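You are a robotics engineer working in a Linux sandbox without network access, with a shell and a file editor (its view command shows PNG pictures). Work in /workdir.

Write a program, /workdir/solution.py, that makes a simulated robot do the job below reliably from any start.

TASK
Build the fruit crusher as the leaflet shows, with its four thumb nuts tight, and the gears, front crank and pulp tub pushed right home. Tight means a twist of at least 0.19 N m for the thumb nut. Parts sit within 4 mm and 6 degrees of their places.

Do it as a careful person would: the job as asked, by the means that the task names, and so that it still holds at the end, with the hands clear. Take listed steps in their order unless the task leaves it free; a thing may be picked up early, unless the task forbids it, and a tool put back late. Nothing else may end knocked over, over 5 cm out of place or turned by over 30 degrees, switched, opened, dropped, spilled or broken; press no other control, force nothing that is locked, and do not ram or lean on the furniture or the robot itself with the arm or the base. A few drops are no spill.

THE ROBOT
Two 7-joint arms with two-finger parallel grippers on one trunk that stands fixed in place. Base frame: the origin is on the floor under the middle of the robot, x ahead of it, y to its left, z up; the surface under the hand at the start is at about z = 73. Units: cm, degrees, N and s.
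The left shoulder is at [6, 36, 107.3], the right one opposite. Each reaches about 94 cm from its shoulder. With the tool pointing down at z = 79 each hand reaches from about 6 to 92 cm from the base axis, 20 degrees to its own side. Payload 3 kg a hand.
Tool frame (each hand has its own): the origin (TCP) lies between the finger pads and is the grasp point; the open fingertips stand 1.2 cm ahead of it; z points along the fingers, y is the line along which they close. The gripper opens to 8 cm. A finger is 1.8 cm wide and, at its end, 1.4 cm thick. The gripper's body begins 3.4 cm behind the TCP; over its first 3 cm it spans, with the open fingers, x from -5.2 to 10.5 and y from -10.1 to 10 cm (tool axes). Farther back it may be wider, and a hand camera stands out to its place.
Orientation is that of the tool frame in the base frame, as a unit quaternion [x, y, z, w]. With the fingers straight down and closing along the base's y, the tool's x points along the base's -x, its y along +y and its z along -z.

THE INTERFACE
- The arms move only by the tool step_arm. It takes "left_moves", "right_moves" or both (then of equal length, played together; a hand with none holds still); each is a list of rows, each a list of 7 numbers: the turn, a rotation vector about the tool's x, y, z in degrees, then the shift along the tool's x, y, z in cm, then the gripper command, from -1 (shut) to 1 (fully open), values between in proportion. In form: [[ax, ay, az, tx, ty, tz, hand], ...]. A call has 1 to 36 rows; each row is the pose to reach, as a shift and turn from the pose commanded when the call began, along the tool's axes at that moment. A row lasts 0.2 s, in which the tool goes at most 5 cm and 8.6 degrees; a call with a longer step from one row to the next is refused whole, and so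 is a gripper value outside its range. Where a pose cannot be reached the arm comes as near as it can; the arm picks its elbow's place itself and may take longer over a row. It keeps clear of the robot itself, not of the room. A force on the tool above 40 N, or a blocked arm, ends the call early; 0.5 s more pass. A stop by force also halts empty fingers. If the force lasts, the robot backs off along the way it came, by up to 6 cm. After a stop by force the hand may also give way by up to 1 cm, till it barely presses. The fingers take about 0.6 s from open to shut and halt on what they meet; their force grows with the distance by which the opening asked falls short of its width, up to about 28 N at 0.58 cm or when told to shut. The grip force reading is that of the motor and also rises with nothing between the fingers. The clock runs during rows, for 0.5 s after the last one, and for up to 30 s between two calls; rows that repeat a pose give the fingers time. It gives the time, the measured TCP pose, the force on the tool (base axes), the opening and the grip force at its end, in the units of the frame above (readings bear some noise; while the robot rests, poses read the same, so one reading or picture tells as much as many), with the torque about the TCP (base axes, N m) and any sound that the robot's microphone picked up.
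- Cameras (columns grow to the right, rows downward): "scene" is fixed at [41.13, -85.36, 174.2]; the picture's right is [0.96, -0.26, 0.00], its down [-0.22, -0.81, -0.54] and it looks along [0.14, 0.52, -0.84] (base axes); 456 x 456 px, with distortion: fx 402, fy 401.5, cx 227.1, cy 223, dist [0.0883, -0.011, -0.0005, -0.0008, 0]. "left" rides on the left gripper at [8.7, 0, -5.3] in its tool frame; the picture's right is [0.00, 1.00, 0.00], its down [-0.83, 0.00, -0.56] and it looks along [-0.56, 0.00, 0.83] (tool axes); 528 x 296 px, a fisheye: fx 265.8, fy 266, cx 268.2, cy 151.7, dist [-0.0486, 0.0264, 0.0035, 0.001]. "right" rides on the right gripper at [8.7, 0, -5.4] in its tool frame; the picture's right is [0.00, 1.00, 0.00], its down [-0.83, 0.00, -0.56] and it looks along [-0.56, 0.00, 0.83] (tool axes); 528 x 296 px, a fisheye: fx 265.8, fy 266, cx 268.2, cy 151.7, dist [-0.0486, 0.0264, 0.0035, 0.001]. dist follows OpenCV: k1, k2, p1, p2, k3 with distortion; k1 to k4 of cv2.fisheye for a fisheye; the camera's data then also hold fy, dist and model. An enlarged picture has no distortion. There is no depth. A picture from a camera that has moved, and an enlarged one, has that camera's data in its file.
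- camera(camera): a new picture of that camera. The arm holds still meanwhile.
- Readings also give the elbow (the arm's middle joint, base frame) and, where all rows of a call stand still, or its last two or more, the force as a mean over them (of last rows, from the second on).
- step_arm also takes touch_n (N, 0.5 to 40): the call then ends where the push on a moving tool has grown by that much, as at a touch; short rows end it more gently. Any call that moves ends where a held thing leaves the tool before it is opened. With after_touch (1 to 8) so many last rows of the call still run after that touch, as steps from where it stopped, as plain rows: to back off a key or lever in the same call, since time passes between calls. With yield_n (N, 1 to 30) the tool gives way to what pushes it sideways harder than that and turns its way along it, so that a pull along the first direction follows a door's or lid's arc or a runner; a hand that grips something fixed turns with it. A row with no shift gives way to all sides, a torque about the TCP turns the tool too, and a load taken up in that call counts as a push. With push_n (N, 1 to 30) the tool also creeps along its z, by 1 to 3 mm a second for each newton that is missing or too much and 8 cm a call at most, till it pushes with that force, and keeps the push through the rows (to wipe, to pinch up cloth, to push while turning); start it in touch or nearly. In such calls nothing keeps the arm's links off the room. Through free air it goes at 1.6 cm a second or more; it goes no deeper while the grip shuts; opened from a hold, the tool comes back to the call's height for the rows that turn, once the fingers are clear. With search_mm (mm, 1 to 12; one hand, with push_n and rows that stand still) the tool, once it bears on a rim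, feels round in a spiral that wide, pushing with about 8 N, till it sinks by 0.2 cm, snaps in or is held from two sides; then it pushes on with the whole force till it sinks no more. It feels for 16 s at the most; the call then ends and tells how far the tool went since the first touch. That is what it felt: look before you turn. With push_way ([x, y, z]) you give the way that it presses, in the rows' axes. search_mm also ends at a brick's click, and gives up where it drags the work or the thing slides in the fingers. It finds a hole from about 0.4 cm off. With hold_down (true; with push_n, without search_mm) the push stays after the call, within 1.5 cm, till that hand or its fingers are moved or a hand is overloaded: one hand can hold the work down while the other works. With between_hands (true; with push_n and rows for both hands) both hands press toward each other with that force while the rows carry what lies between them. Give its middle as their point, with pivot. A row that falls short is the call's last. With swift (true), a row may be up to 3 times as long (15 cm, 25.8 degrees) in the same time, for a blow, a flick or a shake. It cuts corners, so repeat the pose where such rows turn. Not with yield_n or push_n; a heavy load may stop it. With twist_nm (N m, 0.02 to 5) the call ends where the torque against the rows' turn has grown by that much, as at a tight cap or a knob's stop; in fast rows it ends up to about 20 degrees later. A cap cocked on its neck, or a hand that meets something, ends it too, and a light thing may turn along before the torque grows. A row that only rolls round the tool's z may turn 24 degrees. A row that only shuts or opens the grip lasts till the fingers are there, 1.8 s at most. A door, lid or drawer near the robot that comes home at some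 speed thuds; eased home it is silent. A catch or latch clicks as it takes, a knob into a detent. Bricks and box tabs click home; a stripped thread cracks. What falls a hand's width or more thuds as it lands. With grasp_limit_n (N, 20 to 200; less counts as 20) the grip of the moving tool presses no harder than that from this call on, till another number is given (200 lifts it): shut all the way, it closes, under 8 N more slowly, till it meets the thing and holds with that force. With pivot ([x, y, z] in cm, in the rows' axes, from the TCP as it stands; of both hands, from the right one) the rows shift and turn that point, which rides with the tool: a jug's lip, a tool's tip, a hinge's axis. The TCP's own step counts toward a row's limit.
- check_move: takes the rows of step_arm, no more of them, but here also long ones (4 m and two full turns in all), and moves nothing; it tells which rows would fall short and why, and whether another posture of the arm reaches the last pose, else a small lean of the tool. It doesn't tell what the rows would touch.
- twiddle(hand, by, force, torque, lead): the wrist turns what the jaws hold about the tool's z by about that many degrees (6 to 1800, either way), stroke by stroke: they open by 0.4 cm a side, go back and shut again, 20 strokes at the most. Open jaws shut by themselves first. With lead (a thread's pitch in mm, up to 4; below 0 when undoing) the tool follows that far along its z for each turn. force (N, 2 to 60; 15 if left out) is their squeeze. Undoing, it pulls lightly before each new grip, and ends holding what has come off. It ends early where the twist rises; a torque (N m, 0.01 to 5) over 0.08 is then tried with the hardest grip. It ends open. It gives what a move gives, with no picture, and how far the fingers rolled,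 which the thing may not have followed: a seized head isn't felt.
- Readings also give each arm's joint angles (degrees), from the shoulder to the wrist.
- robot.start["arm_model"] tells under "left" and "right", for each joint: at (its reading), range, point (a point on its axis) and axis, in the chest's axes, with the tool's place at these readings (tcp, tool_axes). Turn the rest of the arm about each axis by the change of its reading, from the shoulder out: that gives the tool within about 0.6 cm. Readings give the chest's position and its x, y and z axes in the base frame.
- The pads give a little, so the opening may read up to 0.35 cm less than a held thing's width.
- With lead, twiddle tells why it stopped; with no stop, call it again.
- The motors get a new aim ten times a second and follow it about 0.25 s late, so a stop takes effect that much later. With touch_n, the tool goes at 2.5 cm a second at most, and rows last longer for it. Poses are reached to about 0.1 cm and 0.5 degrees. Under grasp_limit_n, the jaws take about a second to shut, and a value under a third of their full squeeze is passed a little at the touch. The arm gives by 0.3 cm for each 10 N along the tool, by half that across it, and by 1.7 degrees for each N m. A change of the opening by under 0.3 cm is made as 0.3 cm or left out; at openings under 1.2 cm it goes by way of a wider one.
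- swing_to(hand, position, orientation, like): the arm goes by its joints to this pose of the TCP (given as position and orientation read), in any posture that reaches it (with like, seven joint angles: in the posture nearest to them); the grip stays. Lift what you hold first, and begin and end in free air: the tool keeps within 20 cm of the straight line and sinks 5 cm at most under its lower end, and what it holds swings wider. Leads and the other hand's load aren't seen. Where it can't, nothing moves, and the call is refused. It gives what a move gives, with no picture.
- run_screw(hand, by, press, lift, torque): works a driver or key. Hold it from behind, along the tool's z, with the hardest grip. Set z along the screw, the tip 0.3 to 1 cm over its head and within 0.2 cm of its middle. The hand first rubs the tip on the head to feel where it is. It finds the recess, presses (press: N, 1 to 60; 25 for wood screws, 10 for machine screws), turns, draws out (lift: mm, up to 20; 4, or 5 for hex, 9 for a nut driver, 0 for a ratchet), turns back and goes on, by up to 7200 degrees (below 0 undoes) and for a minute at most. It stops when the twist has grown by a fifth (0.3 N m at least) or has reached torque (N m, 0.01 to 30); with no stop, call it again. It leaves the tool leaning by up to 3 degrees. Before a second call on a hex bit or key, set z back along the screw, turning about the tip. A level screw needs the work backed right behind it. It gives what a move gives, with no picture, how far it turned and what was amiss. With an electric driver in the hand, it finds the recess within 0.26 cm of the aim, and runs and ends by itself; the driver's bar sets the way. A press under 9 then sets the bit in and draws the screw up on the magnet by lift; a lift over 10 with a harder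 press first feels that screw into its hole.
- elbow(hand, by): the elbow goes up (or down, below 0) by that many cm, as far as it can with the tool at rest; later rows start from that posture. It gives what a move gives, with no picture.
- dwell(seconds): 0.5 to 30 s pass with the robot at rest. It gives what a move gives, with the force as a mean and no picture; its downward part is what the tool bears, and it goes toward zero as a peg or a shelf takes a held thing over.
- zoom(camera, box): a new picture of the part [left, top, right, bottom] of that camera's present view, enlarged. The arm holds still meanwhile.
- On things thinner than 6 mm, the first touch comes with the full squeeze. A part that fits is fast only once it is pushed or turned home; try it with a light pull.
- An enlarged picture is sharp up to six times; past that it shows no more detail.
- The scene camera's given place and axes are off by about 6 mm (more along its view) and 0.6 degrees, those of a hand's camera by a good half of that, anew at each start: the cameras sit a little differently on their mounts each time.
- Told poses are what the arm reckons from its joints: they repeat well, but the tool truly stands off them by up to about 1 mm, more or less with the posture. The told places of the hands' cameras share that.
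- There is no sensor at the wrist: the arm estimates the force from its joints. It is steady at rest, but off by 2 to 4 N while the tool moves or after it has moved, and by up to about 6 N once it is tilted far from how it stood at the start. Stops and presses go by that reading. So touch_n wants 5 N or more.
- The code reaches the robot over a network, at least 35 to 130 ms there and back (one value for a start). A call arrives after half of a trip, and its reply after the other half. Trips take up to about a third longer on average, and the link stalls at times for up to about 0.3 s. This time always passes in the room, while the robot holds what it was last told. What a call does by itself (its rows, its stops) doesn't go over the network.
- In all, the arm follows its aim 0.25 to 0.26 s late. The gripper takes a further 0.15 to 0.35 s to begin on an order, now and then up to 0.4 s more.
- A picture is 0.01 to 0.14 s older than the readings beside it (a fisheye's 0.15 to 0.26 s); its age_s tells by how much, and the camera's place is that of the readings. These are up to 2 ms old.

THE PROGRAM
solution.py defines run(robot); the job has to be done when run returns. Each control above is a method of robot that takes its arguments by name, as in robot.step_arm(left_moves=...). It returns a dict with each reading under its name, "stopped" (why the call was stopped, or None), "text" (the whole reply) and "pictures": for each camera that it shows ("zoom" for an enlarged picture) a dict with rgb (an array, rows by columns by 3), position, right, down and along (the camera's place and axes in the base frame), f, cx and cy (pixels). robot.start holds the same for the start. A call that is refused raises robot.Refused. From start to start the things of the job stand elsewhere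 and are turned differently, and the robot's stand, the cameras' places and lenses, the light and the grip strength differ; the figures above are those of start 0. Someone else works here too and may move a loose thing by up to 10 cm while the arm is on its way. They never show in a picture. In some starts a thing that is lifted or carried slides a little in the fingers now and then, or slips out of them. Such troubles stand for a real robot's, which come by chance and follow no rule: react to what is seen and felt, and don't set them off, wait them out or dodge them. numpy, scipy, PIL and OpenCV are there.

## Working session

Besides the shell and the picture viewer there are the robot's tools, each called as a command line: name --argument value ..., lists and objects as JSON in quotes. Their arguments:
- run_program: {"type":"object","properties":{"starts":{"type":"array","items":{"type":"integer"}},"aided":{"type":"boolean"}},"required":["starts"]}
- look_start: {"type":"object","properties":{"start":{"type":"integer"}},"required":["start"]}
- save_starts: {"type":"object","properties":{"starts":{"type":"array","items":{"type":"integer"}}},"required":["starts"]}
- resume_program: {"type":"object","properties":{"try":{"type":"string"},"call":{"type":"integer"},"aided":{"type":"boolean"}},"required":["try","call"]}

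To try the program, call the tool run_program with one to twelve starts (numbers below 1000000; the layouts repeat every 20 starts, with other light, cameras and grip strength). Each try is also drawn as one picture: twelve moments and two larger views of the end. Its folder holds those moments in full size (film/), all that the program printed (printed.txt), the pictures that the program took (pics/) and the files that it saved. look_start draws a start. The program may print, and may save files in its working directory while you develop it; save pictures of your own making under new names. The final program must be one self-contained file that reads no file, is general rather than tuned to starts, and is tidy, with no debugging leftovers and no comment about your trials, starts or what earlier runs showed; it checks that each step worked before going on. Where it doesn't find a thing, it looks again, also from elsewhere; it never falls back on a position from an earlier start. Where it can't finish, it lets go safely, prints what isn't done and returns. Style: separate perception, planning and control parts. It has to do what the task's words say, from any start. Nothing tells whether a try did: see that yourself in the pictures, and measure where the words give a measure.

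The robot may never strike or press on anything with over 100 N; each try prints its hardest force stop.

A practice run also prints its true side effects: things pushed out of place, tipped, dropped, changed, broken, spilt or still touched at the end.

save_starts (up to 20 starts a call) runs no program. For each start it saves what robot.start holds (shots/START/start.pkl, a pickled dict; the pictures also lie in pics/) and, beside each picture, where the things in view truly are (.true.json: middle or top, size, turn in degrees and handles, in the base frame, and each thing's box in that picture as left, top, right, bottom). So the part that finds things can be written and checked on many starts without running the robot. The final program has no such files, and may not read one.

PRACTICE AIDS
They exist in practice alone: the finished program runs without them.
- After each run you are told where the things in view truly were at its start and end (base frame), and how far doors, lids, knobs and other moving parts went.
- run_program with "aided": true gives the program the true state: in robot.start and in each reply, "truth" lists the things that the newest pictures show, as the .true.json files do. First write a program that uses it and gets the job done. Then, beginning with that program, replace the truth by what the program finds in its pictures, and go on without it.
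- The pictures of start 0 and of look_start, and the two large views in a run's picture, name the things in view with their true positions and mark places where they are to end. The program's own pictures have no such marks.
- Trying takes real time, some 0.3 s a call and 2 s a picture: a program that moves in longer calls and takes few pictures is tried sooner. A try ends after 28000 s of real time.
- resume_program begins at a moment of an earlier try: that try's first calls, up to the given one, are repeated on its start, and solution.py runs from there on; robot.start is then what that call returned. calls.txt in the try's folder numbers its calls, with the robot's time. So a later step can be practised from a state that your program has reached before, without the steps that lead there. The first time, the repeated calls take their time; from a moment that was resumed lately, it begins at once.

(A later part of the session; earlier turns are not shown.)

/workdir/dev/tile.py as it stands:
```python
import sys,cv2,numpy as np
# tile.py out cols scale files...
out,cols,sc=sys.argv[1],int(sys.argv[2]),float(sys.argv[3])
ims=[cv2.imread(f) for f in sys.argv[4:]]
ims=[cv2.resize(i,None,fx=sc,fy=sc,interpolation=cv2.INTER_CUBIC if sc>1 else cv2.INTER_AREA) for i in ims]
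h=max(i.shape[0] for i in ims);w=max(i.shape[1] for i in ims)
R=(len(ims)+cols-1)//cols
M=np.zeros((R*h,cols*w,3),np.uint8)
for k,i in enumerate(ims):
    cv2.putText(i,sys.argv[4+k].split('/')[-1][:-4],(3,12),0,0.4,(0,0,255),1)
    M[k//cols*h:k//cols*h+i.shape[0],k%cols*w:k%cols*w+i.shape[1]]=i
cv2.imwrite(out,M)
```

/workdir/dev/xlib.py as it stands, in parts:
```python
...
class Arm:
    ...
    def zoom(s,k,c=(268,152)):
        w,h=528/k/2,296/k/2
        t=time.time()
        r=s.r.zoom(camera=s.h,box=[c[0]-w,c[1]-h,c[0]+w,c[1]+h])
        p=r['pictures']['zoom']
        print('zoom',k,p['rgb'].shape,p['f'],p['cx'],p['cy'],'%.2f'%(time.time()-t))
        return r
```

```bash
cd /workdir && cat src/55_handle.py
```

```text
class Handler:
    """Looks at, picks up, carries and lines up things, with one arm at a time."""

    def __init__(self, robot):
        self.robot = robot
        self.left, self.right = Arm(robot, "left"), Arm(robot, "right")
        self.arm = self.left
        self.scene = Scene()
        self.planner = Planner(self.scene, [self.right, self.left])
        self.frames = {}
        self.headroom = 27
        self.load = self.grip = self.grasp = self.origin = None
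        self.last_seen = []

    # ---- Moving ----

    def obstacles(self):
        return Obstacles(self.scene.level + self.headroom, self.scene.bodies(self.load))

    def movers(self, tool):
        held = [(self.load.shape, tool @ self.grasp)] if self.load else []
        return hand_bodies(tool, self.arm.opening) + held

    def travel(self, goal):
        """Goes over all things to a pose. A load is carried low, and lowered by feel."""
        arm = self.arm
        path = route(arm, goal, self.movers, self.obstacles(), low=bool(self.load))
        if self.load:
            arm.follow(path[:-1], 0.6, 3)
            arm.close_in(goal, 14)
        else:
            arm.follow(path)
        if abs(arm.joints[2]) > 30:
            arm.raise_elbow()

    def park(self):
        side = 1 if self.arm is self.left else -1
        self.travel(hold(self.arm.kinematics.shoulder + [14, side * 40, 4], side * 60))
        if self.arm.flipped or abs(self.arm.joints[2]) > 40:
            self.arm.unwind()

    def use(self, arm):
        if arm is not self.arm or arm.flipped:
            self.park()
            self.arm = arm
            if arm in self.frames:
                self.scene.move_frame(self.frames[arm])

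    def use_near(self, point):
        """Changes arms if the point is too far for the one in use."""
        def distance(arm):
            return np.linalg.norm((point - arm.kinematics.shoulder)[:2])

        self.use(self.arm if distance(self.arm) < 72 else min(self.frames, key=distance))

    # ---- Looking ----

    def look(self, target, distance, radius, yaw=None, lean=30):
        """A view of a ball about the target, or None if the arm can't get there."""
        yaw = self.arm.kinematics.bearing(target) if yaw is None else yaw
        for pose in viewpoints(self.arm, self.obstacles(), target, distance, yaw, lean):
            self.travel(pose)
            return self.arm.picture(target, radius)
        return None

    def find_frame(self):
        self.use(self.right)
        for spot in ((58, -15), (58, 15), (58, -45)):
            wide = self.look([*spot, TABLE_Z], 50, 50, yaw=0, lean=20)
            for patch in wide.patches("green")[:2] if wide else ():
                view = self.look(wide.on_level(patch, TABLE_Z + 8), 40, 21, yaw=0)
                found = self.scene.sightings([view], Finder("frame"), 1) if view else []
                for pose, _ in found:
                    self.scene.add("frame", pose @ turn(Z, 180 * (pose[0, 0] < 0)))
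                    return
        raise Setback("the frame is nowhere to be seen")

    def calibrate_camera(self):
        arm = self.arm
        target = apply(self.scene.frame, [0, 0, 10])
        bearing = arm.kinematics.bearing(target)
        side = 1 if arm is self.right else -1
        views = [self.look(target, 32, 15, bearing + side * swing, 10) for swing in (-70, 40, 150)]
        pads = []
        for opening in (6.5, 2.0):
            arm.set_jaws(opening)
            pads.append(arm.picture(apply(arm.tool, PAD_MIDDLE * Z), opening / 2 + 2.4))
        arm.set_jaws(8)
        arm.correction, self.frames[arm] = calibrate([v for v in views if v], pads, self.scene.frame)
        note('calibrated', arm.side, arm.correction, to_twist(self.frames[arm]))  #D
        self.scene.move_frame(self.frames[arm])
        self.scene.level = np.mean([frame[2, 3] for frame in self.frames.values()])

    def overhead(self, target, swing=0):
        """A wide view from above, or None."""
        self.arm.jaws = 8
        yaw = self.arm.kinematics.bearing(target) + swing
        return self.look([*target[:2], self.scene.level], 47, 26, yaw)

    def sweep(self, swing=0):
        """Views of the arm's own half of the table."""
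        for spot in STATIONS[self.arm.side]:
            yield self.overhead(apply(self.scene.frame, [*spot, 0]), swing)

    def views_of(self, target, radius):
        """A view from where the hand is and then, as more are wanted, from other sides."""
        yield self.arm.picture(target, radius)
        for swing in (50, -50):
            yaw = self.arm.kinematics.bearing(target) + swing
            if view := self.look(target, max(24, 2.5 * radius), radius, yaw, 20):
                yield view

    def survey(self):
        if not self.scene.things:
            self.find_frame()
        views = []
        for arm in (self.right, self.left):
            self.use(arm)
            self.calibrate_camera()
            views += filter(None, self.sweep())
        self.scene.take_stock(views)
        self.seek()
        self.headroom = 6.5

    def lose(self, thing):
        self.scene.things.remove(thing)
        self.last_seen.append(thing.middle)

    def search_views(self):
        """Views of the places where things were lost, then of the whole table."""
        while self.last_seen:
            place = self.last_seen.pop()
            self.use_near(place)
            for swing in (0, 70, -70):
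                yield self.overhead(place, swing)
        for swing in (0, 70):
            for arm in sorted(self.frames, key=lambda arm: arm is not self.arm):
                self.use(arm)
                yield from self.sweep(swing)

    def examine(self, kind, place):
        """Looks closely, from above and from two sides, at what may be a missing thing."""
        self.use_near(place)
        radius = SHAPES[kind].radius + 3.5
        bearing = self.arm.kinematics.bearing(place)
        views = [self.look(place, max(26, 2.2 * radius), radius, bearing + swing, lean)
                 for swing, lean in ((0, 34), (60, 5), (-60, 5))]
        if any(views):
            self.scene.make_out(list(filter(None, views)), kind)

    def seek(self):
        """Looks for the things that the scene lacks, and checks on those that they may have knocked."""
        scene, views = self.scene, filter(None, self.search_views())
        checked, leads, examined = [], [], collections.defaultdict(list)

        def follow_up(least):
            for rating, kind, place in sorted(leads, key=lambda lead: -lead[0]):
                if (rating > least and kind in scene.missing() and len(examined[kind]) < 16
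                        and all(np.linalg.norm((place - other)[:2]) > 3 for other in examined[kind])):
                    examined[kind].append(place)
                    self.examine(kind, place)

        while scene.missing() and (view := next(views, None)):
            for thing in scene.loose(*PINCHES):
                in_full_view = view.exposure(thing.shape, thing.pose, scene.bodies(thing)) > 0.8
                if in_full_view and thing not in checked:
                    checked.append(thing)
                    self.locate(thing, view)
            leads += [(rating, kind, apply(pose, SHAPES[kind].middle)) for kind in scene.missing()
                      for pose, rating in scene.likenesses(view, kind) if scene.has_room(kind, pose)]
            follow_up(0.5)
        follow_up(0)
        if missing := scene.missing():
            raise Missing(f"no {' and no '.join(missing)} can be found")

    def locate(self, thing, view=None):
        """Measures a loose thing from close by. Tells whether it is still there."""
        view = view or self.arm.picture(thing.middle, thing.shape.radius + 1.5)
        swivel = min(4, np.degrees(0.2 / thing.shape.radius))
        slack = [0.25, 0.25, 0.06, 0.2, 3 if thing.kind in ("roller", "gear") else 0.2, swivel]
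        pivot = shift(*thing.middle) @ turn(Z, heading(thing.pose[:3, 1]) - 90)
        pose, rating = search([view], thing.shape, thing.pose, slack, self.scene.bodies(thing), pivot)
        note('locate', thing.kind, twist_between(thing.pose, pose), rating)  #D
        show(view, [(thing.shape, pose)], self.scene.bodies(thing), f'locate {rating:.2f}')  #D
        thing.pose = pose
        if rating < SURE:
            self.lose(thing)
        return rating >= SURE

    def measure_frame(self, view, *without):
        """Takes the frame's pose from a view, so that the arm's own errors drop out."""
        scene = self.scene
        scene.move_frame(self.frames[self.arm])
        pivot = shift(*self.arm.tool[:3, 3])
        pose, rating = search([view], SHAPES["frame"], scene.frame, [0.07] * 3 + [0.1] * 3,
                              scene.bodies(scene.things[0], *without), pivot)
        note('frame', twist_between(pivot, pose @ inverse(scene.frame) @ pivot), rating)  #D
        if rating > 0.35:
            scene.move_frame(pose)

    def measure_load(self, view):
        """Takes from a view how the load sits between the pads. A crank's hub can roll there."""
        tool, load = self.arm.tool, self.load
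        pivot = tool @ shift(z=PAD_MIDDLE)
        give = np.array([1, 1, 1, 8, 1, 0.2] if load.kind == "crank" else 1)
        pose, rating = max((search([view], load.shape, tool @ self.grasp, give * slack,
                                   self.scene.bodies(load), pivot) for slack in (SNUG, SLIPPED)),
                           key=lambda result: result[1])
        note('load', load.kind, to_twist(inverse(tool) @ pose @ self.grip.pose), rating)  #D
        show(view, [(load.shape, pose)], [], f'load {rating:.2f}')  #D
        if rating < SURE:
            raise Setback(f"the {load.kind} doesn't sit in the hand as it should")
        load.pose, self.grasp = pose, inverse(tool) @ pose

    def inspect(self, thing, slack, is_right=lambda place: True):
        """Measures a thing on the frame, and tells whether its place there is right.

        If it seems not to be, it is looked at from other sides too.
        """
        seen = False
        for widening, view in enumerate(self.views_of(thing.middle, thing.shape.radius + 3), 1):
            self.measure_frame(view)
            others = self.scene.bodies(thing)
            pose, rating = search([view], thing.shape, thing.pose, np.multiply(slack, widening),
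                                  others, thing.pose)
            note('inspect', thing.kind, to_twist(inverse(self.scene.frame) @ pose), rating)  #D
            show(view, [(thing.shape, pose), others[0]], others[1:], f'inspect {rating:.2f}')  #D
            if rating > SURE:
                thing.pose, seen = pose, True
                if is_right(inverse(self.scene.frame) @ pose):
                    return True
        if not seen:
            self.lose(thing)
            raise Setback(f"the {thing.kind} is not on the frame")
        return False

    # ---- Handling ----

    def pick(self, move):
        thing, grip = move.thing, move.grip
        self.use(move.arm)
        arm = self.arm
        arm.jaws = grip.width + SPARE_OPENING
        self.travel(thing.pose @ move.symmetry @ grip.pose @ shift(z=-HOVER))
        if not self.locate(thing):
            raise Setback(f"the {thing.kind} is not where it was")
        tool = thing.pose @ move.symmetry @ grip.pose
        arm.follow([tool @ shift(z=-4)], 0.5)
        arm.close_in(tool)
        arm.set_jaws(0)
        if not -0.5 < arm.opening - grip.width < 0.3:
            arm.set_jaws(max(arm.opening, grip.width) + 0.8)
            self.withdraw()
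            self.locate(thing)
            raise Setback(f"the jaws missed the {thing.kind}")
        if thing.kind in SMALL_PARTS:  # A hard squeeze would flick these away, should they slip.
            arm.set_jaws(arm.opening - 0.22)
        self.load, self.grip, self.grasp = thing, grip, inverse(grip.pose)
        self.origin = arm.tool @ self.grasp
        arm.follow([pose @ grip.pose for pose in way_out(thing.kind, grip, self.origin)], 0.25)
        between = (apply(arm.tool @ self.grasp, thing.shape.middle) + arm.tool[:3, 3]) / 2
        self.measure_load(arm.picture(between, thing.shape.radius + 1))

    def let_go(self, spare=0.8):
        """Opens the jaws and draws the hand back. Returns what it held."""
        thing, self.load = self.load, None
        thing.pose = self.arm.tool @ self.grasp
        self.arm.set_jaws(self.grip.width + spare)
        self.withdraw()
        return thing

    def withdraw(self):
        """Draws the empty hand back along its fingers, as far as there is room."""
        arm = self.arm
        obstacles = Obstacles(self.scene.level, self.scene.bodies())
        poses = [arm.tool @ shift(z=-back) for back in (HOVER, 6, 4.5, 3)]
        roomy = [pose for pose, room in zip(poses, leeway(arm, obstacles, poses))
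                 if room > 0 and obstacles.clearance(self.movers(pose)[2:], 0.3) >= 0.3]
        arm.follow(roomy[:1] or poses[-1:], 0.3)

    def set_down(self, goal):
        """Lowers the load onto the table through these poses. If turned over, it is sought anew."""
        tools = [pose @ inverse(self.grasp) for pose in goal]
        self.travel(tools[0])
        self.arm.creep(tools[1:], 2.0)
        if (self.arm.tool - tools[-1])[2, 3] > 0.6:
            self.arm.missed.append(tools[-1])
            raise Setback(f"there is no room to set the {self.load.kind} down")
        thing = self.let_go()
        thing.pose, thing.bore_known = goal[-1], False
        turned_over = goal[-1][2, :3] @ self.origin[2, :3] < 0.9
        (self.lose if turned_over else self.locate)(thing)

    def carrying_to(self, place):
        """The tool pose that has the load at a place given in the frame's axes."""
        return self.scene.frame @ place @ inverse(self.grasp)

    def line_up(self, place, focus, radius):
        """Brings the load to a place on the frame by looking at both in one view."""
        if gap(self.arm.tool, self.carrying_to(place))[0] > 1:
            self.scene.move_frame(self.frames[self.arm])
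            self.travel(self.carrying_to(shift(z=1.5) @ place))
        for tolerance in (0.25, 0.25, 0.35, 0.5, 0.5):
            view = self.arm.picture(apply(self.scene.frame, focus), radius)
            self.measure_load(view)
            self.measure_frame(view)
            show(view, [(self.load.shape, self.load.pose), self.scene.bodies()[0]], self.scene.bodies(self.load)[1:], 'line up')  #D
            goal = self.carrying_to(place)
            distance, angle = gap(self.arm.tool, goal)
            note('line up', twist_between(self.arm.tool, goal))  #D
            if max(distance, angle / 6) < tolerance:
                return
            self.arm.creep([goal], 2.0)
        raise Setback(f"the {self.load.kind} can't be lined up")

    def slide(self, *places, speed=0.8, touch=9):
        """Eases the load through places on the frame. Returns how far off the last one it ends."""
        self.arm.creep([self.carrying_to(place) for place in places], speed, touch)
        note('slide', to_twist(inverse(self.scene.frame @ places[-1]) @ self.arm.tool @ self.grasp), self.arm.stopped)  #D
        return (inverse(self.scene.frame) @ self.arm.tool @ self.grasp - places[-1])[:3, 3]

    def ease_in(self, entry, way, run_up, depth, focus, radius, force=9):
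        """Slides the load `depth` past the place where it begins to engage, feeling round a snag."""
        def along(distance, aside=np.zeros(3)):
            return shift(*distance * way + aside) @ entry

        across = np.eye(3)[way == 0]
        for reach in (0, 0.12, 0.22):
            self.line_up(along(-run_up), focus, radius)
            for aside in ring(reach, 0, 6 if reach else 1, 150 * reach)[:, :2] @ across:
                self.slide(along(-0.3, aside), speed=1.2)
                if self.slide(along(0.55, aside), speed=0.5) @ way > -0.25:
                    rest = self.slide(along(depth, aside / 2), speed=11 / force, touch=force)
                    if rest @ way > -0.2 - force / 60:
                        return
                self.slide(along(-0.3, aside), speed=1.5, touch=25)
            self.slide(along(-run_up), speed=1.5, touch=25)
        raise Setback(f"the {self.load.kind} won't go in")

    def begin(self, stroke):
        """Brings the empty hand down to the start of a stroke. Returns the stroke's other poses."""
        if stroke is None:
            raise Setback("the hand can't get at the part")
        self.use(stroke.arm)
        self.arm.jaws = stroke.opening
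        above, *poses = (self.scene.frame @ pose for pose in stroke.path)
        self.travel(above)
        self.arm.close_in(poses[0])
        return poses

    def pinch(self, stroke):
        """Shuts the jaws on a thing at the start of a stroke, and opens them at its end."""
        onward = self.begin(stroke)[1:]
        self.arm.set_jaws(0)
        if onward:
            self.arm.creep(onward, 2.0, 14)
        self.arm.set_jaws(stroke.opening)
        self.withdraw()

    def shove(self, stroke, force=0):
        """Pushes along a stroke; with a force, on past its end until that force is met.

        Returns how far short of the end it stopped, and whether a force stopped it.
        """
        start, end = self.begin(stroke)
        arm, way = self.arm, unit((end - start)[:3, 3])
        if force:
            arm.creep([shift(*-0.3 * way) @ end], 1.5, 8)
            met = not arm.creep([shift(*1.8 * way) @ end], 0.45, force)
        else:
            met = not arm.creep([end], 1.5, 15)
        short = (end - arm.tool)[:3, 3] @ way
        note('shoved', short, arm.force, met)  #D
        arm.play([shift(*-back * way) @ arm.tool for back in (0.4, 0.8)])
        self.withdraw()
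        return short, met

    def recover(self):
        """Gets the hand empty and clear after a setback."""
        arm, load = self.arm, self.load
        arm.read(self.robot.dwell(seconds=1))
        if load:
            arm.set_jaws(0)
        if load and arm.opening < max(0.05, self.grip.width - 0.9):
            load.pose, self.load = arm.tool @ self.grasp, None
            self.lose(load)
        if self.obstacles().clearance(self.movers(arm.tool)) < 2:
            arm.creep([shift(z=4) @ arm.tool], 2.5, 25)
        if self.load:
            grip = self.grip._replace(pose=inverse(self.grasp))
            try:
                self.set_down(self.planner.put_away(load, arm, grip, self.origin))
            except Setback:
                if not (self.load and arm.stopped):
                    raise
                self.lose(self.let_go())
```

```bash
cd /workdir && cat src/60_job.py
```

```text
# ======================================================================================
# The job
# ======================================================================================

ATTEMPTS, SEARCHES = 6, 2
NUT_TORQUE, NUT_PITCH_MM, PRESS_FORCE = 0.34, 1.5, 30
ROUND_NUT = 3.85  # The opening at which the jaws pass round a nut's head.
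MESH = -15  # The gears mesh where the rolls of the two shafts add up to this.
AT_SHAFT_END = [tilted(90, -25), tilted(90, -35), tilted(270, 25), tilted(270, 35)]


def on_shaft(end, y=0.0, roll=0.0):
    return shift(end * SHAFT_X, y, SHAFT_Z) @ turn(Y, roll)


class Builder(Handler):
    """The leaflet's steps. Places are given in the frame's axes.

    Each step checks its own result, and can be begun again after a setback.
    """

    def fetch(self, kind, way_in):
        """Takes up a part so that it can go its way in; one that lies badly is shifted first."""
        for _ in range(8):
            self.seek()
            for thing in self.scene.loose(kind):
                if kind == "gear" and slant(kind, thing.pose) <= 45 and not thing.bore_known:
                    self.read_bore(thing)
            goal = [self.scene.frame @ place for place in way_in]
            action = self.planner.next_action(kind, goal)
            if action is None:
                for thing in self.scene.loose(kind):
                    self.lose(thing)
                raise Setback(f"no {kind} can be brought to its place")
            note('action', type(action).__name__, action.arm.side, kind, action.thing.middle, action.cost, 'direct' if getattr(action, 'goal', None) is goal else 'DETOUR')  #D
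            if isinstance(action, Stroke):
                self.slide_part(action)
                continue
            self.pick(action)
            if action.goal is goal:
                return
            self.set_down(action.goal)
        raise Setback(f"the {kind} can't be taken up the right way")

    def slide_part(self, stroke):
        """Draws a part between the fingers or pushes it. Only a bar is sure to go straight."""
        thing = stroke.thing
        start, end = (self.scene.frame @ pose for pose in stroke.path[1:])
        way = (end - start)[:3, 3]
        if 0 < stroke.opening < 8:
            self.pinch(stroke)
        else:
            way -= (0.4 + self.shove(stroke)[0]) * unit(way)
        thing.pose = shift(*way) @ thing.pose
        (self.locate if thing.kind == "bar" else self.lose)(thing)

    def leave_on_frame(self, place, spare=0.8):
        """Lets the load go, expecting it to settle at a place."""
        self.load.fitted = True
        thing = self.let_go(spare)
        thing.pose = self.scene.frame @ place
        return thing

    def confirm(self, thing, seat, slack, axis=Z):
        """Checks by eye that a part sits in its seat. One that doesn't counts as loose again."""
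        def seated(place):
            tilt = np.degrees(np.linalg.norm(place[:3, :3] @ axis - axis))
            return gap(place, seat)[0] < 0.28 and tilt < 3

        if not self.inspect(thing, slack, seated):
            thing.fitted = False
            raise Setback(f"the {thing.kind} doesn't sit right")

    def press_home(self, thing, home, face, way, attitudes, opening, slack, rearing=0):
        """Pushes a part with the fingertips on its `face` until it stops, and checks where that is."""
        rest = home - (inverse(self.scene.frame) @ thing.pose)[:3, 3]
        paths = pushes(home + face, way, max(rest @ way, 0) + 0.7, attitudes, rearing)
        short, stopped = self.shove(self.planner.stroke(thing, paths, opening), PRESS_FORCE)
        thing.pose = shift(*self.scene.frame[:3, :3] @ (rest - max(short, 0) * way)) @ thing.pose
        if not (self.inspect(thing, slack, lambda at: (home - at[:3, 3]) @ way < 0.2) and stopped):
            raise Setback(f"the {thing.kind} is not right home")

    # ---- Blocks, rollers and bars ----

    def fit_block(self, end, side):
        seat = shift(end * SHAFT_X, side * WALL_Y, NOTCH_FLOOR + 1.3)
        block = self.scene.fitted_at("block", seat)
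        if block is None:
            self.fetch("block", [shift(z=4.5) @ seat, seat])
            self.ease_in(shift(z=2.6) @ seat, -Z, 0.8, 2.7, seat[:3, 3] + 2 * Z, 5)
            block = self.leave_on_frame(seat)
        self.confirm(block, seat, [0.1, 0.1, 0.1, 1, 1, 1])

    def fit_roller(self, end):
        """The roller only just fits between the blocks. So its far end is rested on the far
        block, and its near end is swung down, dipped in and drawn to the near block."""
        def resting(tilt):
            return (shift(end * SHAFT_X, BODY_Y + 0.55, WALL_TOP + 0.05) @ turn(X, -tilt)
                    @ shift(0, -BODY_Y, 2.28))

        seat = on_shaft(end, 0, MESH / 2)
        roller = self.scene.fitted_at("roller", seat)
        if roller is None:
            hang = next((tilt for tilt in range(HANG, 30, -8)
                         if self.planner.reaches("roller", shift(z=6) @ resting(tilt + 5), seat)), 30)
            self.fetch("roller", [shift(z=4) @ resting(hang), resting(hang / 2), resting(-5), seat])
            self.line_up(shift(z=2.5) @ resting(hang), seat[:3, 3] + [0, -1, 2], 13)
            self.slide(shift(z=1) @ resting(hang - 10), resting(hang - 15), speed=1.5)
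            self.slide(*map(resting, np.linspace(hang - 15, -5, 7)[1:]), speed=2, touch=15)
            drawn = shift(y=-0.8) @ resting(-5)
            y = drawn[1, 3] + self.slide(drawn, speed=0.5, touch=12)[1]
            if self.slide(shift(0, y + 0.45, -0.05) @ seat, touch=15)[2] > 1.2:
                raise Setback("the roller won't go in")
            roller = self.leave_on_frame(seat)
        self.confirm(roller, seat, [0.1, 0.15, 0.2, 1.5, 4, 0.5], Y)

    def fit_bar(self, side):
        """The rollers leave the fingers no room, so the bar slides the last bit by itself."""
        seat = shift(0, side * WALL_Y, WALL_TOP + 0.5)
        bar = self.scene.fitted_at("bar", seat)
        if bar is None:
            self.fetch("bar", [shift(z=4.5) @ seat, shift(z=1.4) @ seat])
            entry = shift(z=STUD_TOP - WALL_TOP) @ seat
            depth = 1.9 - 0.3 * abs(self.grip.pose[0, 3])
            focus = apply(entry @ self.grip.pose, [4.5 + max(0, self.grasp[0, 3]), 0, 1])
            self.ease_in(entry, -Z, 0.8, depth, focus, 9)
            bar = self.leave_on_frame(seat)
        self.confirm(bar, seat, [0.1, 0.1, 0.2, 0.5, 1.5, 0.5])

    # ---- Nuts ----

    def start_nut(self, entry):
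        """Sets a nut on its stud. The jaws stay shut on it."""
        self.fetch("nut", [shift(z=2.4) @ entry, entry])
        self.line_up(shift(z=0.9) @ entry, entry[:3, 3] - Z, 5)
        slip = to_twist(self.grasp @ self.grip.pose)
        if abs(slip[0]) > 0.25 or abs(slip[2]) > 0.5 or abs(slip[4]) > 4:
            raise Setback("the nut sits askew in the fingers")
        self.slide(shift(z=0.3) @ entry)
        self.slide(shift(z=-1.4) @ entry, speed=0.4, touch=6)
        nut, self.load = self.load, None
        nut.fitted, nut.pose = True, self.arm.tool @ self.grasp
        return nut

    def fit_nut(self, end, side):
        seat = shift(end * STUD_X, side * WALL_Y, WALL_TOP + 2.6)
        nut = self.scene.fitted_at("nut", seat)
        if nut is None:
            nut = self.start_nut(shift(*seat[:2, 3], STUD_TOP + 1.6))
        else:
            place = shift(*seat[:2, 3], (inverse(self.scene.frame) @ nut.pose)[2, 3])
            grips = sorted(FITTING_GRIPS["nut"], key=lambda grip: grip.cost)
            paths = [[shift(z=5) @ place @ grip.pose, place @ grip.pose] for grip in grips]
            self.begin(self.planner.stroke(nut, paths, ROUND_NUT))
        drop = (nut.pose - self.scene.frame @ seat)[2, 3]
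        tight = self.arm.screw(NUT_TORQUE, NUT_PITCH_MM, drop, ROUND_NUT)
        nut.pose = self.scene.frame @ seat
        self.withdraw()
        slack = [0.05, 0.05, 0.4, 0.5, 0.5, 0.1]
        if not (self.inspect(nut, slack, lambda at: gap(at, seat)[0] < 0.25) and tight):
            raise Setback("the nut is not tight on its bar")

    # ---- Gears and crank ----

    def shaft_roll(self, end):
        """Measures how far the square of a shaft is turned about y."""
        self.use(self.right)
        view = self.look(apply(self.scene.frame, [end * SHAFT_X, -9.5, SHAFT_Z]), 19, 4, 60, -5)
        if view:
            place = self.scene.frame @ on_shaft(end, 0, MESH / 2)
            others = self.scene.bodies(self.scene.fitted_at("roller", on_shaft(end)))
            pose, rating = search([view], SHAFT, place, [0.1, 0.1, 0.1, 0.1, 20, 0.1], others, place)
            note('shaft', to_twist(inverse(place) @ pose) + [0, 0, 0, 0, MESH / 2, 0], rating)  #D
            show(view, [(SHAFT, pose)], others, f'shaft {rating:.2f}')  #D
            if rating > SURE:
                return wrap(to_twist(inverse(place) @ pose)[4], 90) + MESH / 2
        raise Setback("the shaft's square can't be made out")

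    def turn_shaft(self, end, wanted, tolerance):
        """Brings a shaft near a roll by pinching its square. Returns the roll that it has."""
        for _ in range(3):
            roll = self.shaft_roll(end)
            if abs(roll - wanted) < tolerance:
                return roll
            paths = [[shift(z=5) @ tool, tool] for yaw, lean in ((90, -18), (270, 18))
                     for tool in [on_shaft(end, -9.9, wanted) @ hold((0, 0, 0), yaw, lean)]]
            self.pinch(self.planner.stroke(self.scene.fitted_at("roller", on_shaft(end)), paths, 2))
            tolerance += 2
        raise Setback("the shaft won't stay as it is turned")

    def read_bore(self, gear):
        """Finds how a gear's square hole is turned, which its twelve teeth don't tell."""
        self.use_near(gear.middle)
        for tool in face_views(self.arm, self.obstacles(), gear)[:4]:
            self.travel(tool)
            view = self.arm.picture(gear.middle, 4.5)
            if not self.locate(gear, view):
                break
            others = self.scene.bodies(gear)
            poses = [gear.pose @ turn(Y, roll) for roll in (0, 30, 60)]
            ratings = [fit([view], BORE, pose, [0.04] * 3 + [0.1, 1, 0.1], others, pose)[1]
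                       for pose in poses]
            note('bore', np.array(ratings))  #D
            show(view, [(BORE, poses[np.argmax(ratings)])], others, 'bore')  #D
            if max(ratings) > np.median(ratings) + 0.2:
                gear.pose, gear.bore_known = poses[np.argmax(ratings)], True
                return
        raise Setback("the gear's hole can't be made out")

    def fit_gear(self, end):
        home, slack = on_shaft(end, SHOULDER_Y - 0.695), [0.05, 0.3, 0.05, 0.5, 4, 0.5]
        gear = self.scene.fitted_at("gear", home)
        if gear is None:
            mate = self.scene.fitted_at("gear", on_shaft(-end, SHOULDER_Y))
            roll = self.turn_shaft(end, MESH - self.shaft_roll(-end) if mate else MESH / 2, 5)
            entry = on_shaft(end, SHAFT_END_Y - 0.695, roll)
            self.fetch("gear", [shift(y=-0.9) @ entry, shift(y=1.75) @ entry])
            self.ease_in(entry, Y, 0.9, 1.75, [end * SHAFT_X, -9, SHAFT_Z], 6)
            gear = self.leave_on_frame(shift(y=1.75) @ entry, 0.5)
            self.inspect(gear, slack)
        self.press_home(gear, home[:3, 3], -0.695 * Y, Y, AT_SHAFT_END, 1.8, slack)

    def fit_crank(self):
        home, slack = on_shaft(-1, SHOULDER_Y - 1.39), [0.05, 0.3, 0.05, 0.5, 30, 0.5]
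        crank = self.scene.fitted_at("crank", home)
        if crank is None:
            self.seek()
            flip = 180 * (self.scene.loose("crank")[0].pose[2, 2] < 0)
            entry = on_shaft(-1, SHAFT_END_Y, self.turn_shaft(-1, MESH / 2, 9) + flip)
            self.fetch("crank", [shift(y=-1.1) @ entry, shift(y=1.7) @ entry])
            self.ease_in(entry, Y, 1.1, 1.85, apply(entry, [2, -0.6, 0]), 8, PRESS_FORCE)
            crank = self.leave_on_frame(on_shaft(-1, SHAFT_END_Y + 1.5, 80))
            self.inspect(crank, slack)
        self.press_home(crank, home[:3, 3], -2.9 * Y, Y, AT_SHAFT_END, 0, slack)

    def hang_crank(self):
        """Leads the crank's handle between the jaws until it hangs straight down."""
        crank, aim = self.scene.fitted_at("crank", on_shaft(-1)), 90
        for tolerance in (2, 2, 2.5, 3, 4):
            if crank is None:
                break
            roll = to_twist(inverse(self.scene.frame) @ crank.pose)[4]
            if abs(roll - 90) < tolerance:
                return
            aim += np.clip(90 - roll, -5, 5)
            handles = [apply(on_shaft(-1, SHOULDER_Y - 1.39, angle), [7, -6.2, 0])
                       for angle in np.linspace(roll, aim, 4)]
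            paths = [[hold(point + lift * Z, yaw, lean) for point in (handles[0] + 4 * Z, *handles)]
                     for lift in (0, 0.55) for yaw, lean in ((90, -20), (270, 35), (270, 45))]
            self.arm.creep(self.begin(self.planner.stroke(crank, paths, 3.4))[1:], 1.5)
            self.arm.set_jaws(2.2)
            self.arm.set_jaws(3.4)
            crank.pose = crank.pose @ turn(Y, 90 - roll)
            self.withdraw()
            self.inspect(crank, [0.05, 0.1, 0.05, 0.5, 6, 0.5])
        raise Setback("the crank doesn't hang straight down")

    # ---- Hopper and tub ----

    def fit_hopper(self):
        seat = shift(z=SEAT_TOP)
        hopper = self.scene.fitted_at("hopper", seat)
        if hopper is None:
            self.fetch("hopper", [shift(z=3.5) @ seat, seat])
            self.ease_in(shift(z=RIM_TOP), -Z, 1.3, 0.85, [0, 0, SEAT_TOP + 3], 14)
            hopper = self.leave_on_frame(seat)
        self.confirm(hopper, seat, [0.15, 0.15, 0.2, 1.5, 1.5, 1])

    def fit_tub(self):
        """The tub goes in nose down, which keeps the wrist off the robot's own shoulders."""
        home, rest = shift(0.2, 0, BOARD_TOP), shift(-8.4, 0, BOARD_TOP)
        tub = self.scene.fitted_at("tub", home)
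        if tub is None:
            entry = shift(-10.8, 0, BOARD_TOP + 0.45) @ turn(Y, 12) @ shift(-6.4)
            self.fetch("tub", [shift(-1.1, 0, 2) @ entry, shift(4.5) @ entry, rest])
            self.ease_in(entry, X, 1.1, 4.5, [-13, 0, 5], 12)
            if self.slide(shift(z=0.45) @ rest, rest, speed=1.2)[0] < -0.5:
                raise Setback("the tub won't go in")
            tub = self.leave_on_frame(rest)
        attitudes = [turn(X, roll) @ tilted(0, -30) for roll in (0, 10, -10, 18, -18)]
        self.press_home(tub, home[:3, 3], np.array([-10, 0, 3.0]), X, attitudes, 0,
                        [0.3, 0.2, 0.05, 0.2, 0.2, 1.5], 2.2)

    # ---- The whole ----

    def steps(self):
        ends, sides = {1: "rear", -1: "front"}, {1: "left", -1: "right"}
        corners = {(end, side): f"{ends[end]} {sides[side]}" for side in SIGNS for end in SIGNS}
        return ([("finding the parts", self.survey)]
                + [(f"{name} bearing block", self.fit_block, *at) for at, name in corners.items()]
                + [(f"{name} roller", self.fit_roller, end) for end, name in ends.items()]
                + [(f"{name} keeper bar", self.fit_bar, side) for side, name in sides.items()]
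                + [(f"{name} thumb nut", self.fit_nut, *at) for at, name in corners.items()]
                + [(f"{name} gear", self.fit_gear, end) for end, name in ends.items()]
                + [("crank", self.fit_crank), ("crank straight down", self.hang_crank),
                   ("hopper", self.fit_hopper), ("pulp tub", self.fit_tub)])

    def attempt(self, name, step, *where):
        """Does a step, anew after each setback. Tells whether it is done."""
        troubles = []
        while len(troubles) < ATTEMPTS and troubles.count(Missing) < SEARCHES:
            try:
                if troubles:
                    self.recover()
                step(*where)
                return True
            except (Setback, self.robot.Refused) as trouble:
                print(f"{name}: {trouble}")
                troubles.append(type(trouble))
                note('SETBACK', name, trouble)  #D
        return False

    def stand_clear(self):
        if self.load:
            self.recover()
        self.park()


def run(robot):
    builder = Builder(robot)
    left_over = list(itertools.dropwhile(lambda step: builder.attempt(*step), builder.steps()))
    builder.attempt("standing clear", builder.stand_clear)
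    if left_over:
        print("Not done:", ", ".join(step[0] for step in left_over))
    else:
        print("The fruit crusher is built.")
```

```bash
cd /workdir && cat > solution.py <<'EOF'
def run(robot):
    print(robot.start["text"])
    robot.camera(camera="scene")
    robot.zoom(camera="scene", box=[0, 0, 300, 300])
    robot.camera(camera="left")
    robot.camera(camera="right")
    print(robot.dwell(seconds=1)["text"])
EOF
cat src/40_kin.py
```

```text
# ======================================================================================
# Planning
# ======================================================================================

FOREARM_RADIUS, SHOULDER_BERTH = 5.5, 13


class Kinematics:
    """One arm's joints, for telling beforehand which poses it reaches with room to spare."""

    def __init__(self, model, chest):
        self.at = np.array(model["at"], float)
        self.low, self.high = np.array(model["range"], float).T
        self.points = apply(chest, model["point"])
        self.axes = unit(np.array(model["axis"]) @ chest[:3, :3].T)
        tool = shift(*model["tcp"])
        tool[:3, :3] = Rotation.from_matrix(np.array(model["tool_axes"]).T).as_matrix()
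        self.tool = chest @ tool
        self.shoulder = self.points[0]

    def forward(self, joints):
        """Tool poses, and each joint's point and axis, for rows of joint angles."""
        chain = np.tile(np.eye(4), (len(joints), 1, 1))
        points, axes = [], []
        for point, axis, angles in zip(self.points, self.axes, np.radians(joints - self.at).T):
            points.append(chain[:, :3, :3] @ point + chain[:, :3, 3])
            axes.append(chain[:, :3, :3] @ axis)
            link = np.tile(np.eye(4), (len(joints), 1, 1))
            link[:, :3, :3] = Rotation.from_rotvec(np.outer(angles, axis)).as_matrix()
            link[:, :3, 3] = point - link[:, :3, :3] @ point
            chain = chain @ link
        return chain @ self.tool, np.stack(points, 1), np.stack(axes, 1)

    def forearm(self, joints):
        """For rows of joint angles, the middles of balls of FOREARM_RADIUS that cover the forearm."""
        _, points, axes = self.forward(joints)
        back = unit(points[:, 3] - points[:, 5])
        return np.stack([points[:, 5] + along * back + aside * axes[:, 5]
                         for along in (0, 7, 14, 21) for aside in (-5, 0, 5)], axis=1)

    def shoulder_room(self, joints):
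        """For rows of joint angles, the room left to the other arm, from its shoulder up."""
        def distance(points):
            offsets = np.minimum(points - self.shoulder * [1, -1, 1], [np.inf, np.inf, 0])
            return np.linalg.norm(offsets, axis=2).min(axis=1)

        corners = np.vstack([PALM.corners, WRIST.corners])
        hand = distance(np.array([apply(pose, corners) for pose in self.forward(joints)[0]]))
        return np.minimum(hand, distance(self.forearm(joints)) - FOREARM_RADIUS) - SHOULDER_BERTH

    def bearing(self, point):
        return heading(np.asarray(point)[:2] - self.shoulder[:2])

    def _descend(self, joints, targets, ease, low, high):
        """Moves the joints toward the targets within limits. Tells which have arrived."""
        for _ in range(22):
            poses, points, axes = self.forward(joints)
            spin = Rotation.from_matrix(targets[:, :3, :3] @ poses[:, :3, :3].transpose(0, 2, 1))
            error = np.c_[(targets[:, :3, 3] - poses[:, :3, 3]) / 30, spin.as_rotvec()][..., None]
            levers = np.cross(axes, poses[:, None, :3, 3] - points) / 30
            jacobian = np.concatenate([levers, axes], axis=2)
            free = ease * np.where((joints > low) & (joints < high), 1, 0.05)
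            jacobian = jacobian * free[..., None]
            damping = 0.001 + 0.02 * np.abs(error).max(axis=1, keepdims=True)
            normal = jacobian.transpose(0, 2, 1) @ jacobian + damping * np.eye(6)
            step = np.degrees(jacobian @ np.linalg.solve(normal, error))[..., 0] * free
            step *= np.minimum(1, 20 / (np.abs(step).max(axis=1, keepdims=True) + 1e-9))
            joints = np.clip(joints + step, low, high)
        return joints, np.abs(error).max(axis=(1, 2)) < 0.006

    def _room(self, joints):
        room = np.minimum(joints - self.low, self.high - joints)
        room[:, 2] = 40 - np.abs(joints[:, 2]) / 2
        room[:, 3] = np.minimum(3 * room[:, 3], joints[:, 3] - 33)
        room[:, 4] -= 50
        room[:, 6] -= 15
        return room.min(axis=1)

    def solve(self, targets):
        """Joint angles for each pose, and their room in degrees (below 0: not reached).

        The elbow stays up, unless swinging it aside spares the wrist its limits.
        """
        targets = np.array(targets)
        joints = np.tile([0, 10, 0, 115, 0, 60, 0.0], (len(targets), 1))
        wrists = targets[:, :3, 3] - 20 * targets[:, :3, 2]
        joints[:, 0] = self.axes[0, 2] * heading((wrists - self.shoulder).T)
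        poses, _, axes = self.forward(joints)
        rest = Rotation.from_matrix(targets[:, :3, :3] @ poses[:, :3, :3].transpose(0, 2, 1))
        joints[:, 6] = np.einsum("ij,ij->i", rest.as_rotvec(degrees=True), axes[:, 6])
        spin_freely = np.eye(7)[6] * 360
        joints, arrived = self._descend(joints, targets, np.array([1, 1, 0.1, 1, 1, 1, 1]),
                                        self.low - spin_freely, self.high + spin_freely)
        middle = (self.low[6] + self.high[6]) / 2
        joints[:, 6] = middle + wrap(joints[:, 6] - middle)
        room = np.where(arrived, self._room(joints), -99)
        cramped = np.flatnonzero(arrived & (room < 6) & (joints[:, 3] > 90))
        if len(cramped):
            margin = np.array([10, 10, 0, 3, 70, 10, 25])
            swung, arrived = self._descend(joints[cramped], targets[cramped], np.ones(7),
                                           self.low + margin, self.high - margin)
            better = arrived & (self._room(swung) > 6)
            joints[cramped[better]], room[cramped[better]] = swung[better], 6
        return joints, room


def bounds(shape, pose):
    corners = apply(pose, shape.corners)
    return corners.min(axis=0), corners.max(axis=0)


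class Obstacles:
    """The table and what stands on it, as (shape, pose) pairs."""

    def __init__(self, level, bodies):
        self.level = level
        self.bodies = [(shape, pose, *bounds(shape, pose), apply(pose, shape.points))
                       for shape, pose in bodies]

    def forearm_room(self, forearms):
        """For each row of balls that cover a forearm, its distance from the obstacles."""
        balls = forearms.reshape(-1, 3)
        least = np.full(len(balls), FOREARM_RADIUS + 10)
        for shape, pose, low, high, _ in self.bodies:
            to_bounds = np.linalg.norm(balls - np.clip(balls, low, high), axis=1)
            near = to_bounds < least
            if near.any():
                to_shape = shape.distance(apply(inverse(pose), balls[near]))
                least[near] = np.minimum(least[near], np.maximum(to_shape, to_bounds[near]))
        return least.reshape(len(forearms), -1).min(axis=1) - FOREARM_RADIUS

    def clearance(self, movers, enough=3.0, table=True):
        """The least distance of the moving bodies from the obstacles, up to `enough`."""
        least = enough
        for shape, pose in movers:
            low, high = bounds(shape, pose)
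            if table:
                least = min(least, low[2] - self.level)
            own = apply(pose, shape.points)
            for other, place, other_low, other_high, points in self.bodies:
                margin = max(least, 0)
                start = np.maximum(low, other_low) - margin
                end = np.minimum(high, other_high) + margin
                if (start > end).any():
                    continue
                for solid, at, probes in ((other, place, own), (shape, pose, points)):
                    probes = probes[((probes > start) & (probes < end)).all(axis=1)]
                    if len(probes):
                        least = min(least, solid.distance(apply(inverse(at), probes)).min())
        return least


def crossing(kinematics, joints, start, goal, movers, obstacles, low, margin=2.5):
    """Poses that lead up and, as the joints go, across to a goal, no higher than obstacles demand.

    `movers` gives the hand's bodies, with its load, at a tool pose.
    A `low` crossing rises only shortly before it has to and, if it is short, goes straight.
    """
    final = kinematics.solve([goal])[0][0]
    count = 2 + int(max(gap(start, goal)[0] / 2.5, np.abs(final - joints)[3:].max() / 10))
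    swing = kinematics.forward(np.linspace(joints, final, count))[0]
    first, last = twist_between(swing[0], start), twist_between(swing[-1], goal)
    across = np.array(list(map(nudged, swing, np.linspace(first, last, count))))
    straight = across.copy()
    straight[:, :3, 3] = np.linspace(start[:3, 3], goal[:3, 3], count)
    if low:
        to_go = np.linalg.norm((straight - goal)[:, :2, 3], axis=1)
        straight[:, 2, 3] = np.minimum(straight[:, 2, 3], np.maximum(start[2, 3], goal[2, 3] - to_go))
    across[:, 2, 3] = straight[:, 2, 3]
    if low and gap(start, goal)[0] < 20 and kinematics.solve(straight)[1].min() > 2:
        across = straight

    def raised(pose, height):
        return shift(z=max(0, height - pose[2, 3])) @ pose

    heights, height = [], min(start[2, 3], goal[2, 3])
    for pose in across:
        while obstacles.clearance(movers(raised(pose, height)), margin) < margin:
            height = max(height, pose[2, 3]) + 1
        heights.append(height)
    return list(map(raised, across, heights[2:] * low + [height] * count))


def route(arm, goal, movers, obstacles, low):
    """Poses that lead to a goal, with a detour where the arm would graze the other one."""
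    def room(poses):
        return kinematics.shoulder_room(kinematics.solve(poses)[0])

    kinematics, ends = arm.kinematics, [arm.tool, goal]
    direct = crossing(kinematics, arm.joints, *ends, movers, obstacles, low) + [goal]
    least = min(0, *room(ends) - 0.3)
    if room(direct).min() > least:
        return direct
    for ahead, aside in ((5, 0), (0, 7), (7, 7), (12, 0), (0, 15), (12, 15)):
        away = shift(ahead, aside * np.sign(kinematics.shoulder[1]))
        stops = [away @ end for end, space in zip(ends, room(ends)) if space < 20] + [goal]
        joints, spare = kinematics.solve(stops)
        path = []
        for posture, start, end in zip([arm.joints, *joints], [arm.tool, *stops], stops):
            margin = np.clip(max(gap(start, end)) / 12, 0.6, 2.5)
            path += crossing(kinematics, posture, start, end, movers, obstacles, low, margin)
        if spare.min() > 0 and room(path).min() > least:
            note('detour', ahead, aside)  #D
            return path + [goal]
    note('detour', 'none', room(direct).min())  #D
    return direct
```

resume_program --try "054_start289" --call 516 --aided true

```text
start 289: the program ran to its end; ended at 1597 s after 5 calls; force stops 1, the hardest at 40 N; side effects: none; picture: runs/055_start289/film.png
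truly, at the start (base frame, cm): bearing block middle [51.4, 19.3, 74.3], turned -52.0 degrees; bearing block middle [47.3, 45.9, 74.3], turned 57.0 degrees; bearing block middle [32.6, 40.1, 74.3], turned -47.0 degrees; bearing block middle [33.6, -12.9, 74.3], turned -15.0 degrees; fluted roller middle [54.9, -35.1, 76.6], turned -14.0 degrees; gear middle [36.9, -41.8, 77.1], turned -10.0 degrees; keeper bar middle [31.3, 1.7, 73.5], turned -6.0 degrees; fluted roller middle [63.0, -37.2, 76.6], turned 166.0 degrees; gear middle [35.9, -47.1, 77.1], turned -10.0 degrees; keeper bar middle [50.5, -18.9, 73.5], turned 72.0 degrees; crank middle [38.7, -30.8, 74.1], turned 4.0 degrees; hopper middle [62.5, 37.8, 76.9], turned 41.0 degrees; pulp tub middle [67.5, 16.9, 75.5], turned -90.0 degrees; thumb nut middle [38.3, 39.1, 74.6], turned -91.0 degrees; thumb nut middle [41.2, 15.7, 74.6], turned 169.0 degrees; thumb nut middle [47.3, 12.1, 74.6], turned -99.0 degrees
truly, at the end (base frame, cm): bearing block middle [57.6, -10.6, 84.2], turned -90.0 degrees; bearing block middle [52.4, -10.7, 84.2], turned -90.0 degrees; fluted roller middle [57.7, -6.7, 84.5], turned 0.0 degrees; gear middle [36.9, -41.8, 77.1], turned -10.0 degrees; keeper bar middle [55.0, 0.5, 86.0], turned -90.0 degrees; fluted roller middle [52.5, -6.6, 84.5], turned 0.0 degrees; gear middle [35.9, -47.1, 77.1], turned -10.0 degrees; keeper bar middle [55.1, -10.6, 86.0], turned 90.0 degrees; crank middle [38.7, -30.8, 74.1], turned 4.0 degrees; hopper middle [62.5, 37.8, 76.9], turned 41.0 degrees; pulp tub middle [67.5, 16.9, 75.5], turned -90.0 degrees; thumb nut middle [63.5, 0.6, 88.1], turned -92.0 degrees; thumb nut middle [46.5, 0.6, 88.1], turned 30.0 degrees; thumb nut middle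 [47.3, 12.1, 74.6], turned -99.0 degrees; thumb nut middle [63.5, -10.6, 88.1], turned -123.0 degrees
time: 1595.5
left_position: [31.95, 72.27, 107.2]
left_orientation: [-0.275, 0.962, 0.004, -0.004]
left_force: [-0.4, 1.1, -0.9]
left_moment: [-0.25, -0.14, -0.13]
left_gripper_width: 3.95
left_grasp_force: 0.0
left_joint angles: [-54.7, -17.5, 0.4, 137.4, -0.6, 60.2, -22.2]
left_elbow: [5.1, 34.6, 139.89]
right_position: [13.2, -75.7, 106.65]
right_orientation: [0.896, 0.257, 0.238, -0.273]
right_force: [-2.3, -1.9, -0.6]
right_moment: [0.12, 0.0, -0.1]
right_gripper_width: 4.0
right_grasp_force: 0.0
right_joint angles: [7.1, 3.6, -97.4, 119.5, 19.5, 100.9, 53.0]
right_elbow: [7.99, -44.01, 138.89]
left joints allow a turn about the tool's z of: [230.0, -150.0]
the right wrist leant on something, up to 14 N
chest position: [0.08, -0.02, 107.29]
chest axes: [[1.0, -0.0002, -0.0007], [0.0002, 1.0, 0.0], [0.0007, 0.0, 1.0]]
stops so far: 2, the hardest at 40 N
stopped in row 6 (right hand): the arm was blocked; the commanded pose is now the measured one
time: 1597.3
left_position: [31.73, 72.3, 107.26]
left_orientation: [-0.278, 0.96, 0.004, -0.003]
left_force: [0.0, 0.8, -0.7]
left_mean force: [0.07, 0.87, -0.73]
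left_moment: [-0.16, -0.13, -0.14]
left_gripper_width: 3.95
left_grasp_force: 0.1
left_joint angles: [-54.8, -17.6, 0.3, 137.5, -0.5, 60.2, -21.9]
left_elbow: [5.01, 34.62, 139.91]
right_position: [13.06, -75.68, 106.68]
right_orientation: [0.896, 0.258, 0.238, -0.274]
right_force: [-1.3, -1.2, -0.3]
right_mean force: [-1.28, -1.26, -0.22]
right_moment: [0.06, 0.12, -0.05]
right_gripper_width: 4.0
right_grasp_force: 0.1
right_joint angles: [7.1, 3.6, -97.4, 119.5, 19.5, 100.9, 53.0]
right_elbow: [7.91, -44.0, 138.9]
chest position: [-0.0, -0.0, 107.3]
chest axes: [[1.0, 0.0, 0.0], [0.0, 1.0, 0.0], [0.0, 0.0, 1.0]]
stops so far: 2, the hardest at 40 N
```

```bash
cd /workdir; ls runs/055_start289/pics runs/055_start289/film; python3 dev/tile.py /tmp/a.png 3 1 runs/054_start289/film/07_994s.png runs/054_start289/film/08_1275s.png runs/054_start289/film/09_1661s.png runs/055_start289/pics/*scene.png runs/055_start289/pics/*right.png; awk '$2>660 && $2<1000' runs/054_start289/calls.txt | awk '{printf "%s:%s:%s ", $1,$2,substr($4,1,5)} END{print ""}'
```

```text
runs/055_start289/film:
00_0s.png
01_39s.png
02_77s.png
03_164s.png
04_231s.png
05_333s.png
06_473s.png
07_668s.png
08_931s.png
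09_1198s.png
10_1485s.png
11_1597s.png

runs/055_start289/pics:
575_scene.json
575_scene.png
576_zoom.json
576_zoom.png
577_left.json
577_left.png
578_right.json
578_right.png
330:661.8:step_ 331:662.8:dwell 332:662.9:zoom 333:664.5:step_ 334:667.2:step_ 335:668.4:step_ 336:670.3:step_ 337:671.4:dwell 338:671.4:zoom 339:675.2:step_ 340:678.4:step_ 341:679.3:step_ 342:680.4:dwell 343:680.4:zoom 344:682.8:step_ 345:683.9:dwell 346:683.9:zoom 347:685.8:step_ 348:688.1:step_ 349:689.9:step_ 350:691.4:step_ 351:693.6:step_ 352:694.6:dwell 353:694.7:zoom 354:702.9:step_ 355:706.0:step_ 356:707.2:elbow 357:711.9:step_ 358:716.5:step_ 359:720.8:step_ 360:722.0:step_ 361:725.1:step_ 362:726.3:step_ 363:728.4:step_ 364:729.5:dwell 365:729.5:zoom 366:741.0:step_ 367:745.6:step_ 368:749.8:step_ 369:753.8:step_ 370:754.8:dwell 371:754.9:zoom 372:756.5:step_ 373:759.1:step_ 374:760.2:step_ 375:762.2:step_ 376:763.2:dwell 377:763.2:zoom 378:766.9:step_ 379:769.9:step_ 380:773.4:step_ 381:774.8:elbow 382:781.5:step_ 383:782.7:step_ 384:784.8:step_ 385:785.9:dwell 386:785.9:zoom 387:790.0:step_ 388:793.3:step_ 389:794.3:dwell 390:794.4:zoom 391:796.0:step_ 392:798.7:step_ 393:799.9:step_ 394:801.8:step_ 395:802.9:dwell 396:802.9:zoom 397:807.8:step_ 398:808.7:step_ 399:809.8:dwell 400:809.8:zoom 401:812.2:step_ 402:813.3:dwell 403:813.3:zoom 404:815.1:step_ 405:817.5:step_ 406:819.2:step_ 407:821.1:step_ 408:823.3:step_ 409:824.3:dwell 410:824.4:zoom 411:833.5:step_ 412:835.2:elbow 413:838.7:step_ 414:839.7:dwell 415:839.8:zoom 416:841.5:step_ 417:844.1:step_ 418:845.2:step_ 419:846.0:step_ 420:847.9:step_ 421:849.0:dwell 422:849.0:zoom 423:852.6:step_ 424:855.8:step_ 425:856.7:step_ 426:857.8:dwell 427:857.8:zoom 428:859.8:step_ 429:860.9:dwell 430:860.9:zoom 431:863.0:step_ 432:866.5:step_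 433:931.3:twidd 434:932.6:step_ 435:993.6:twidd 436:994.9:step_ 
```

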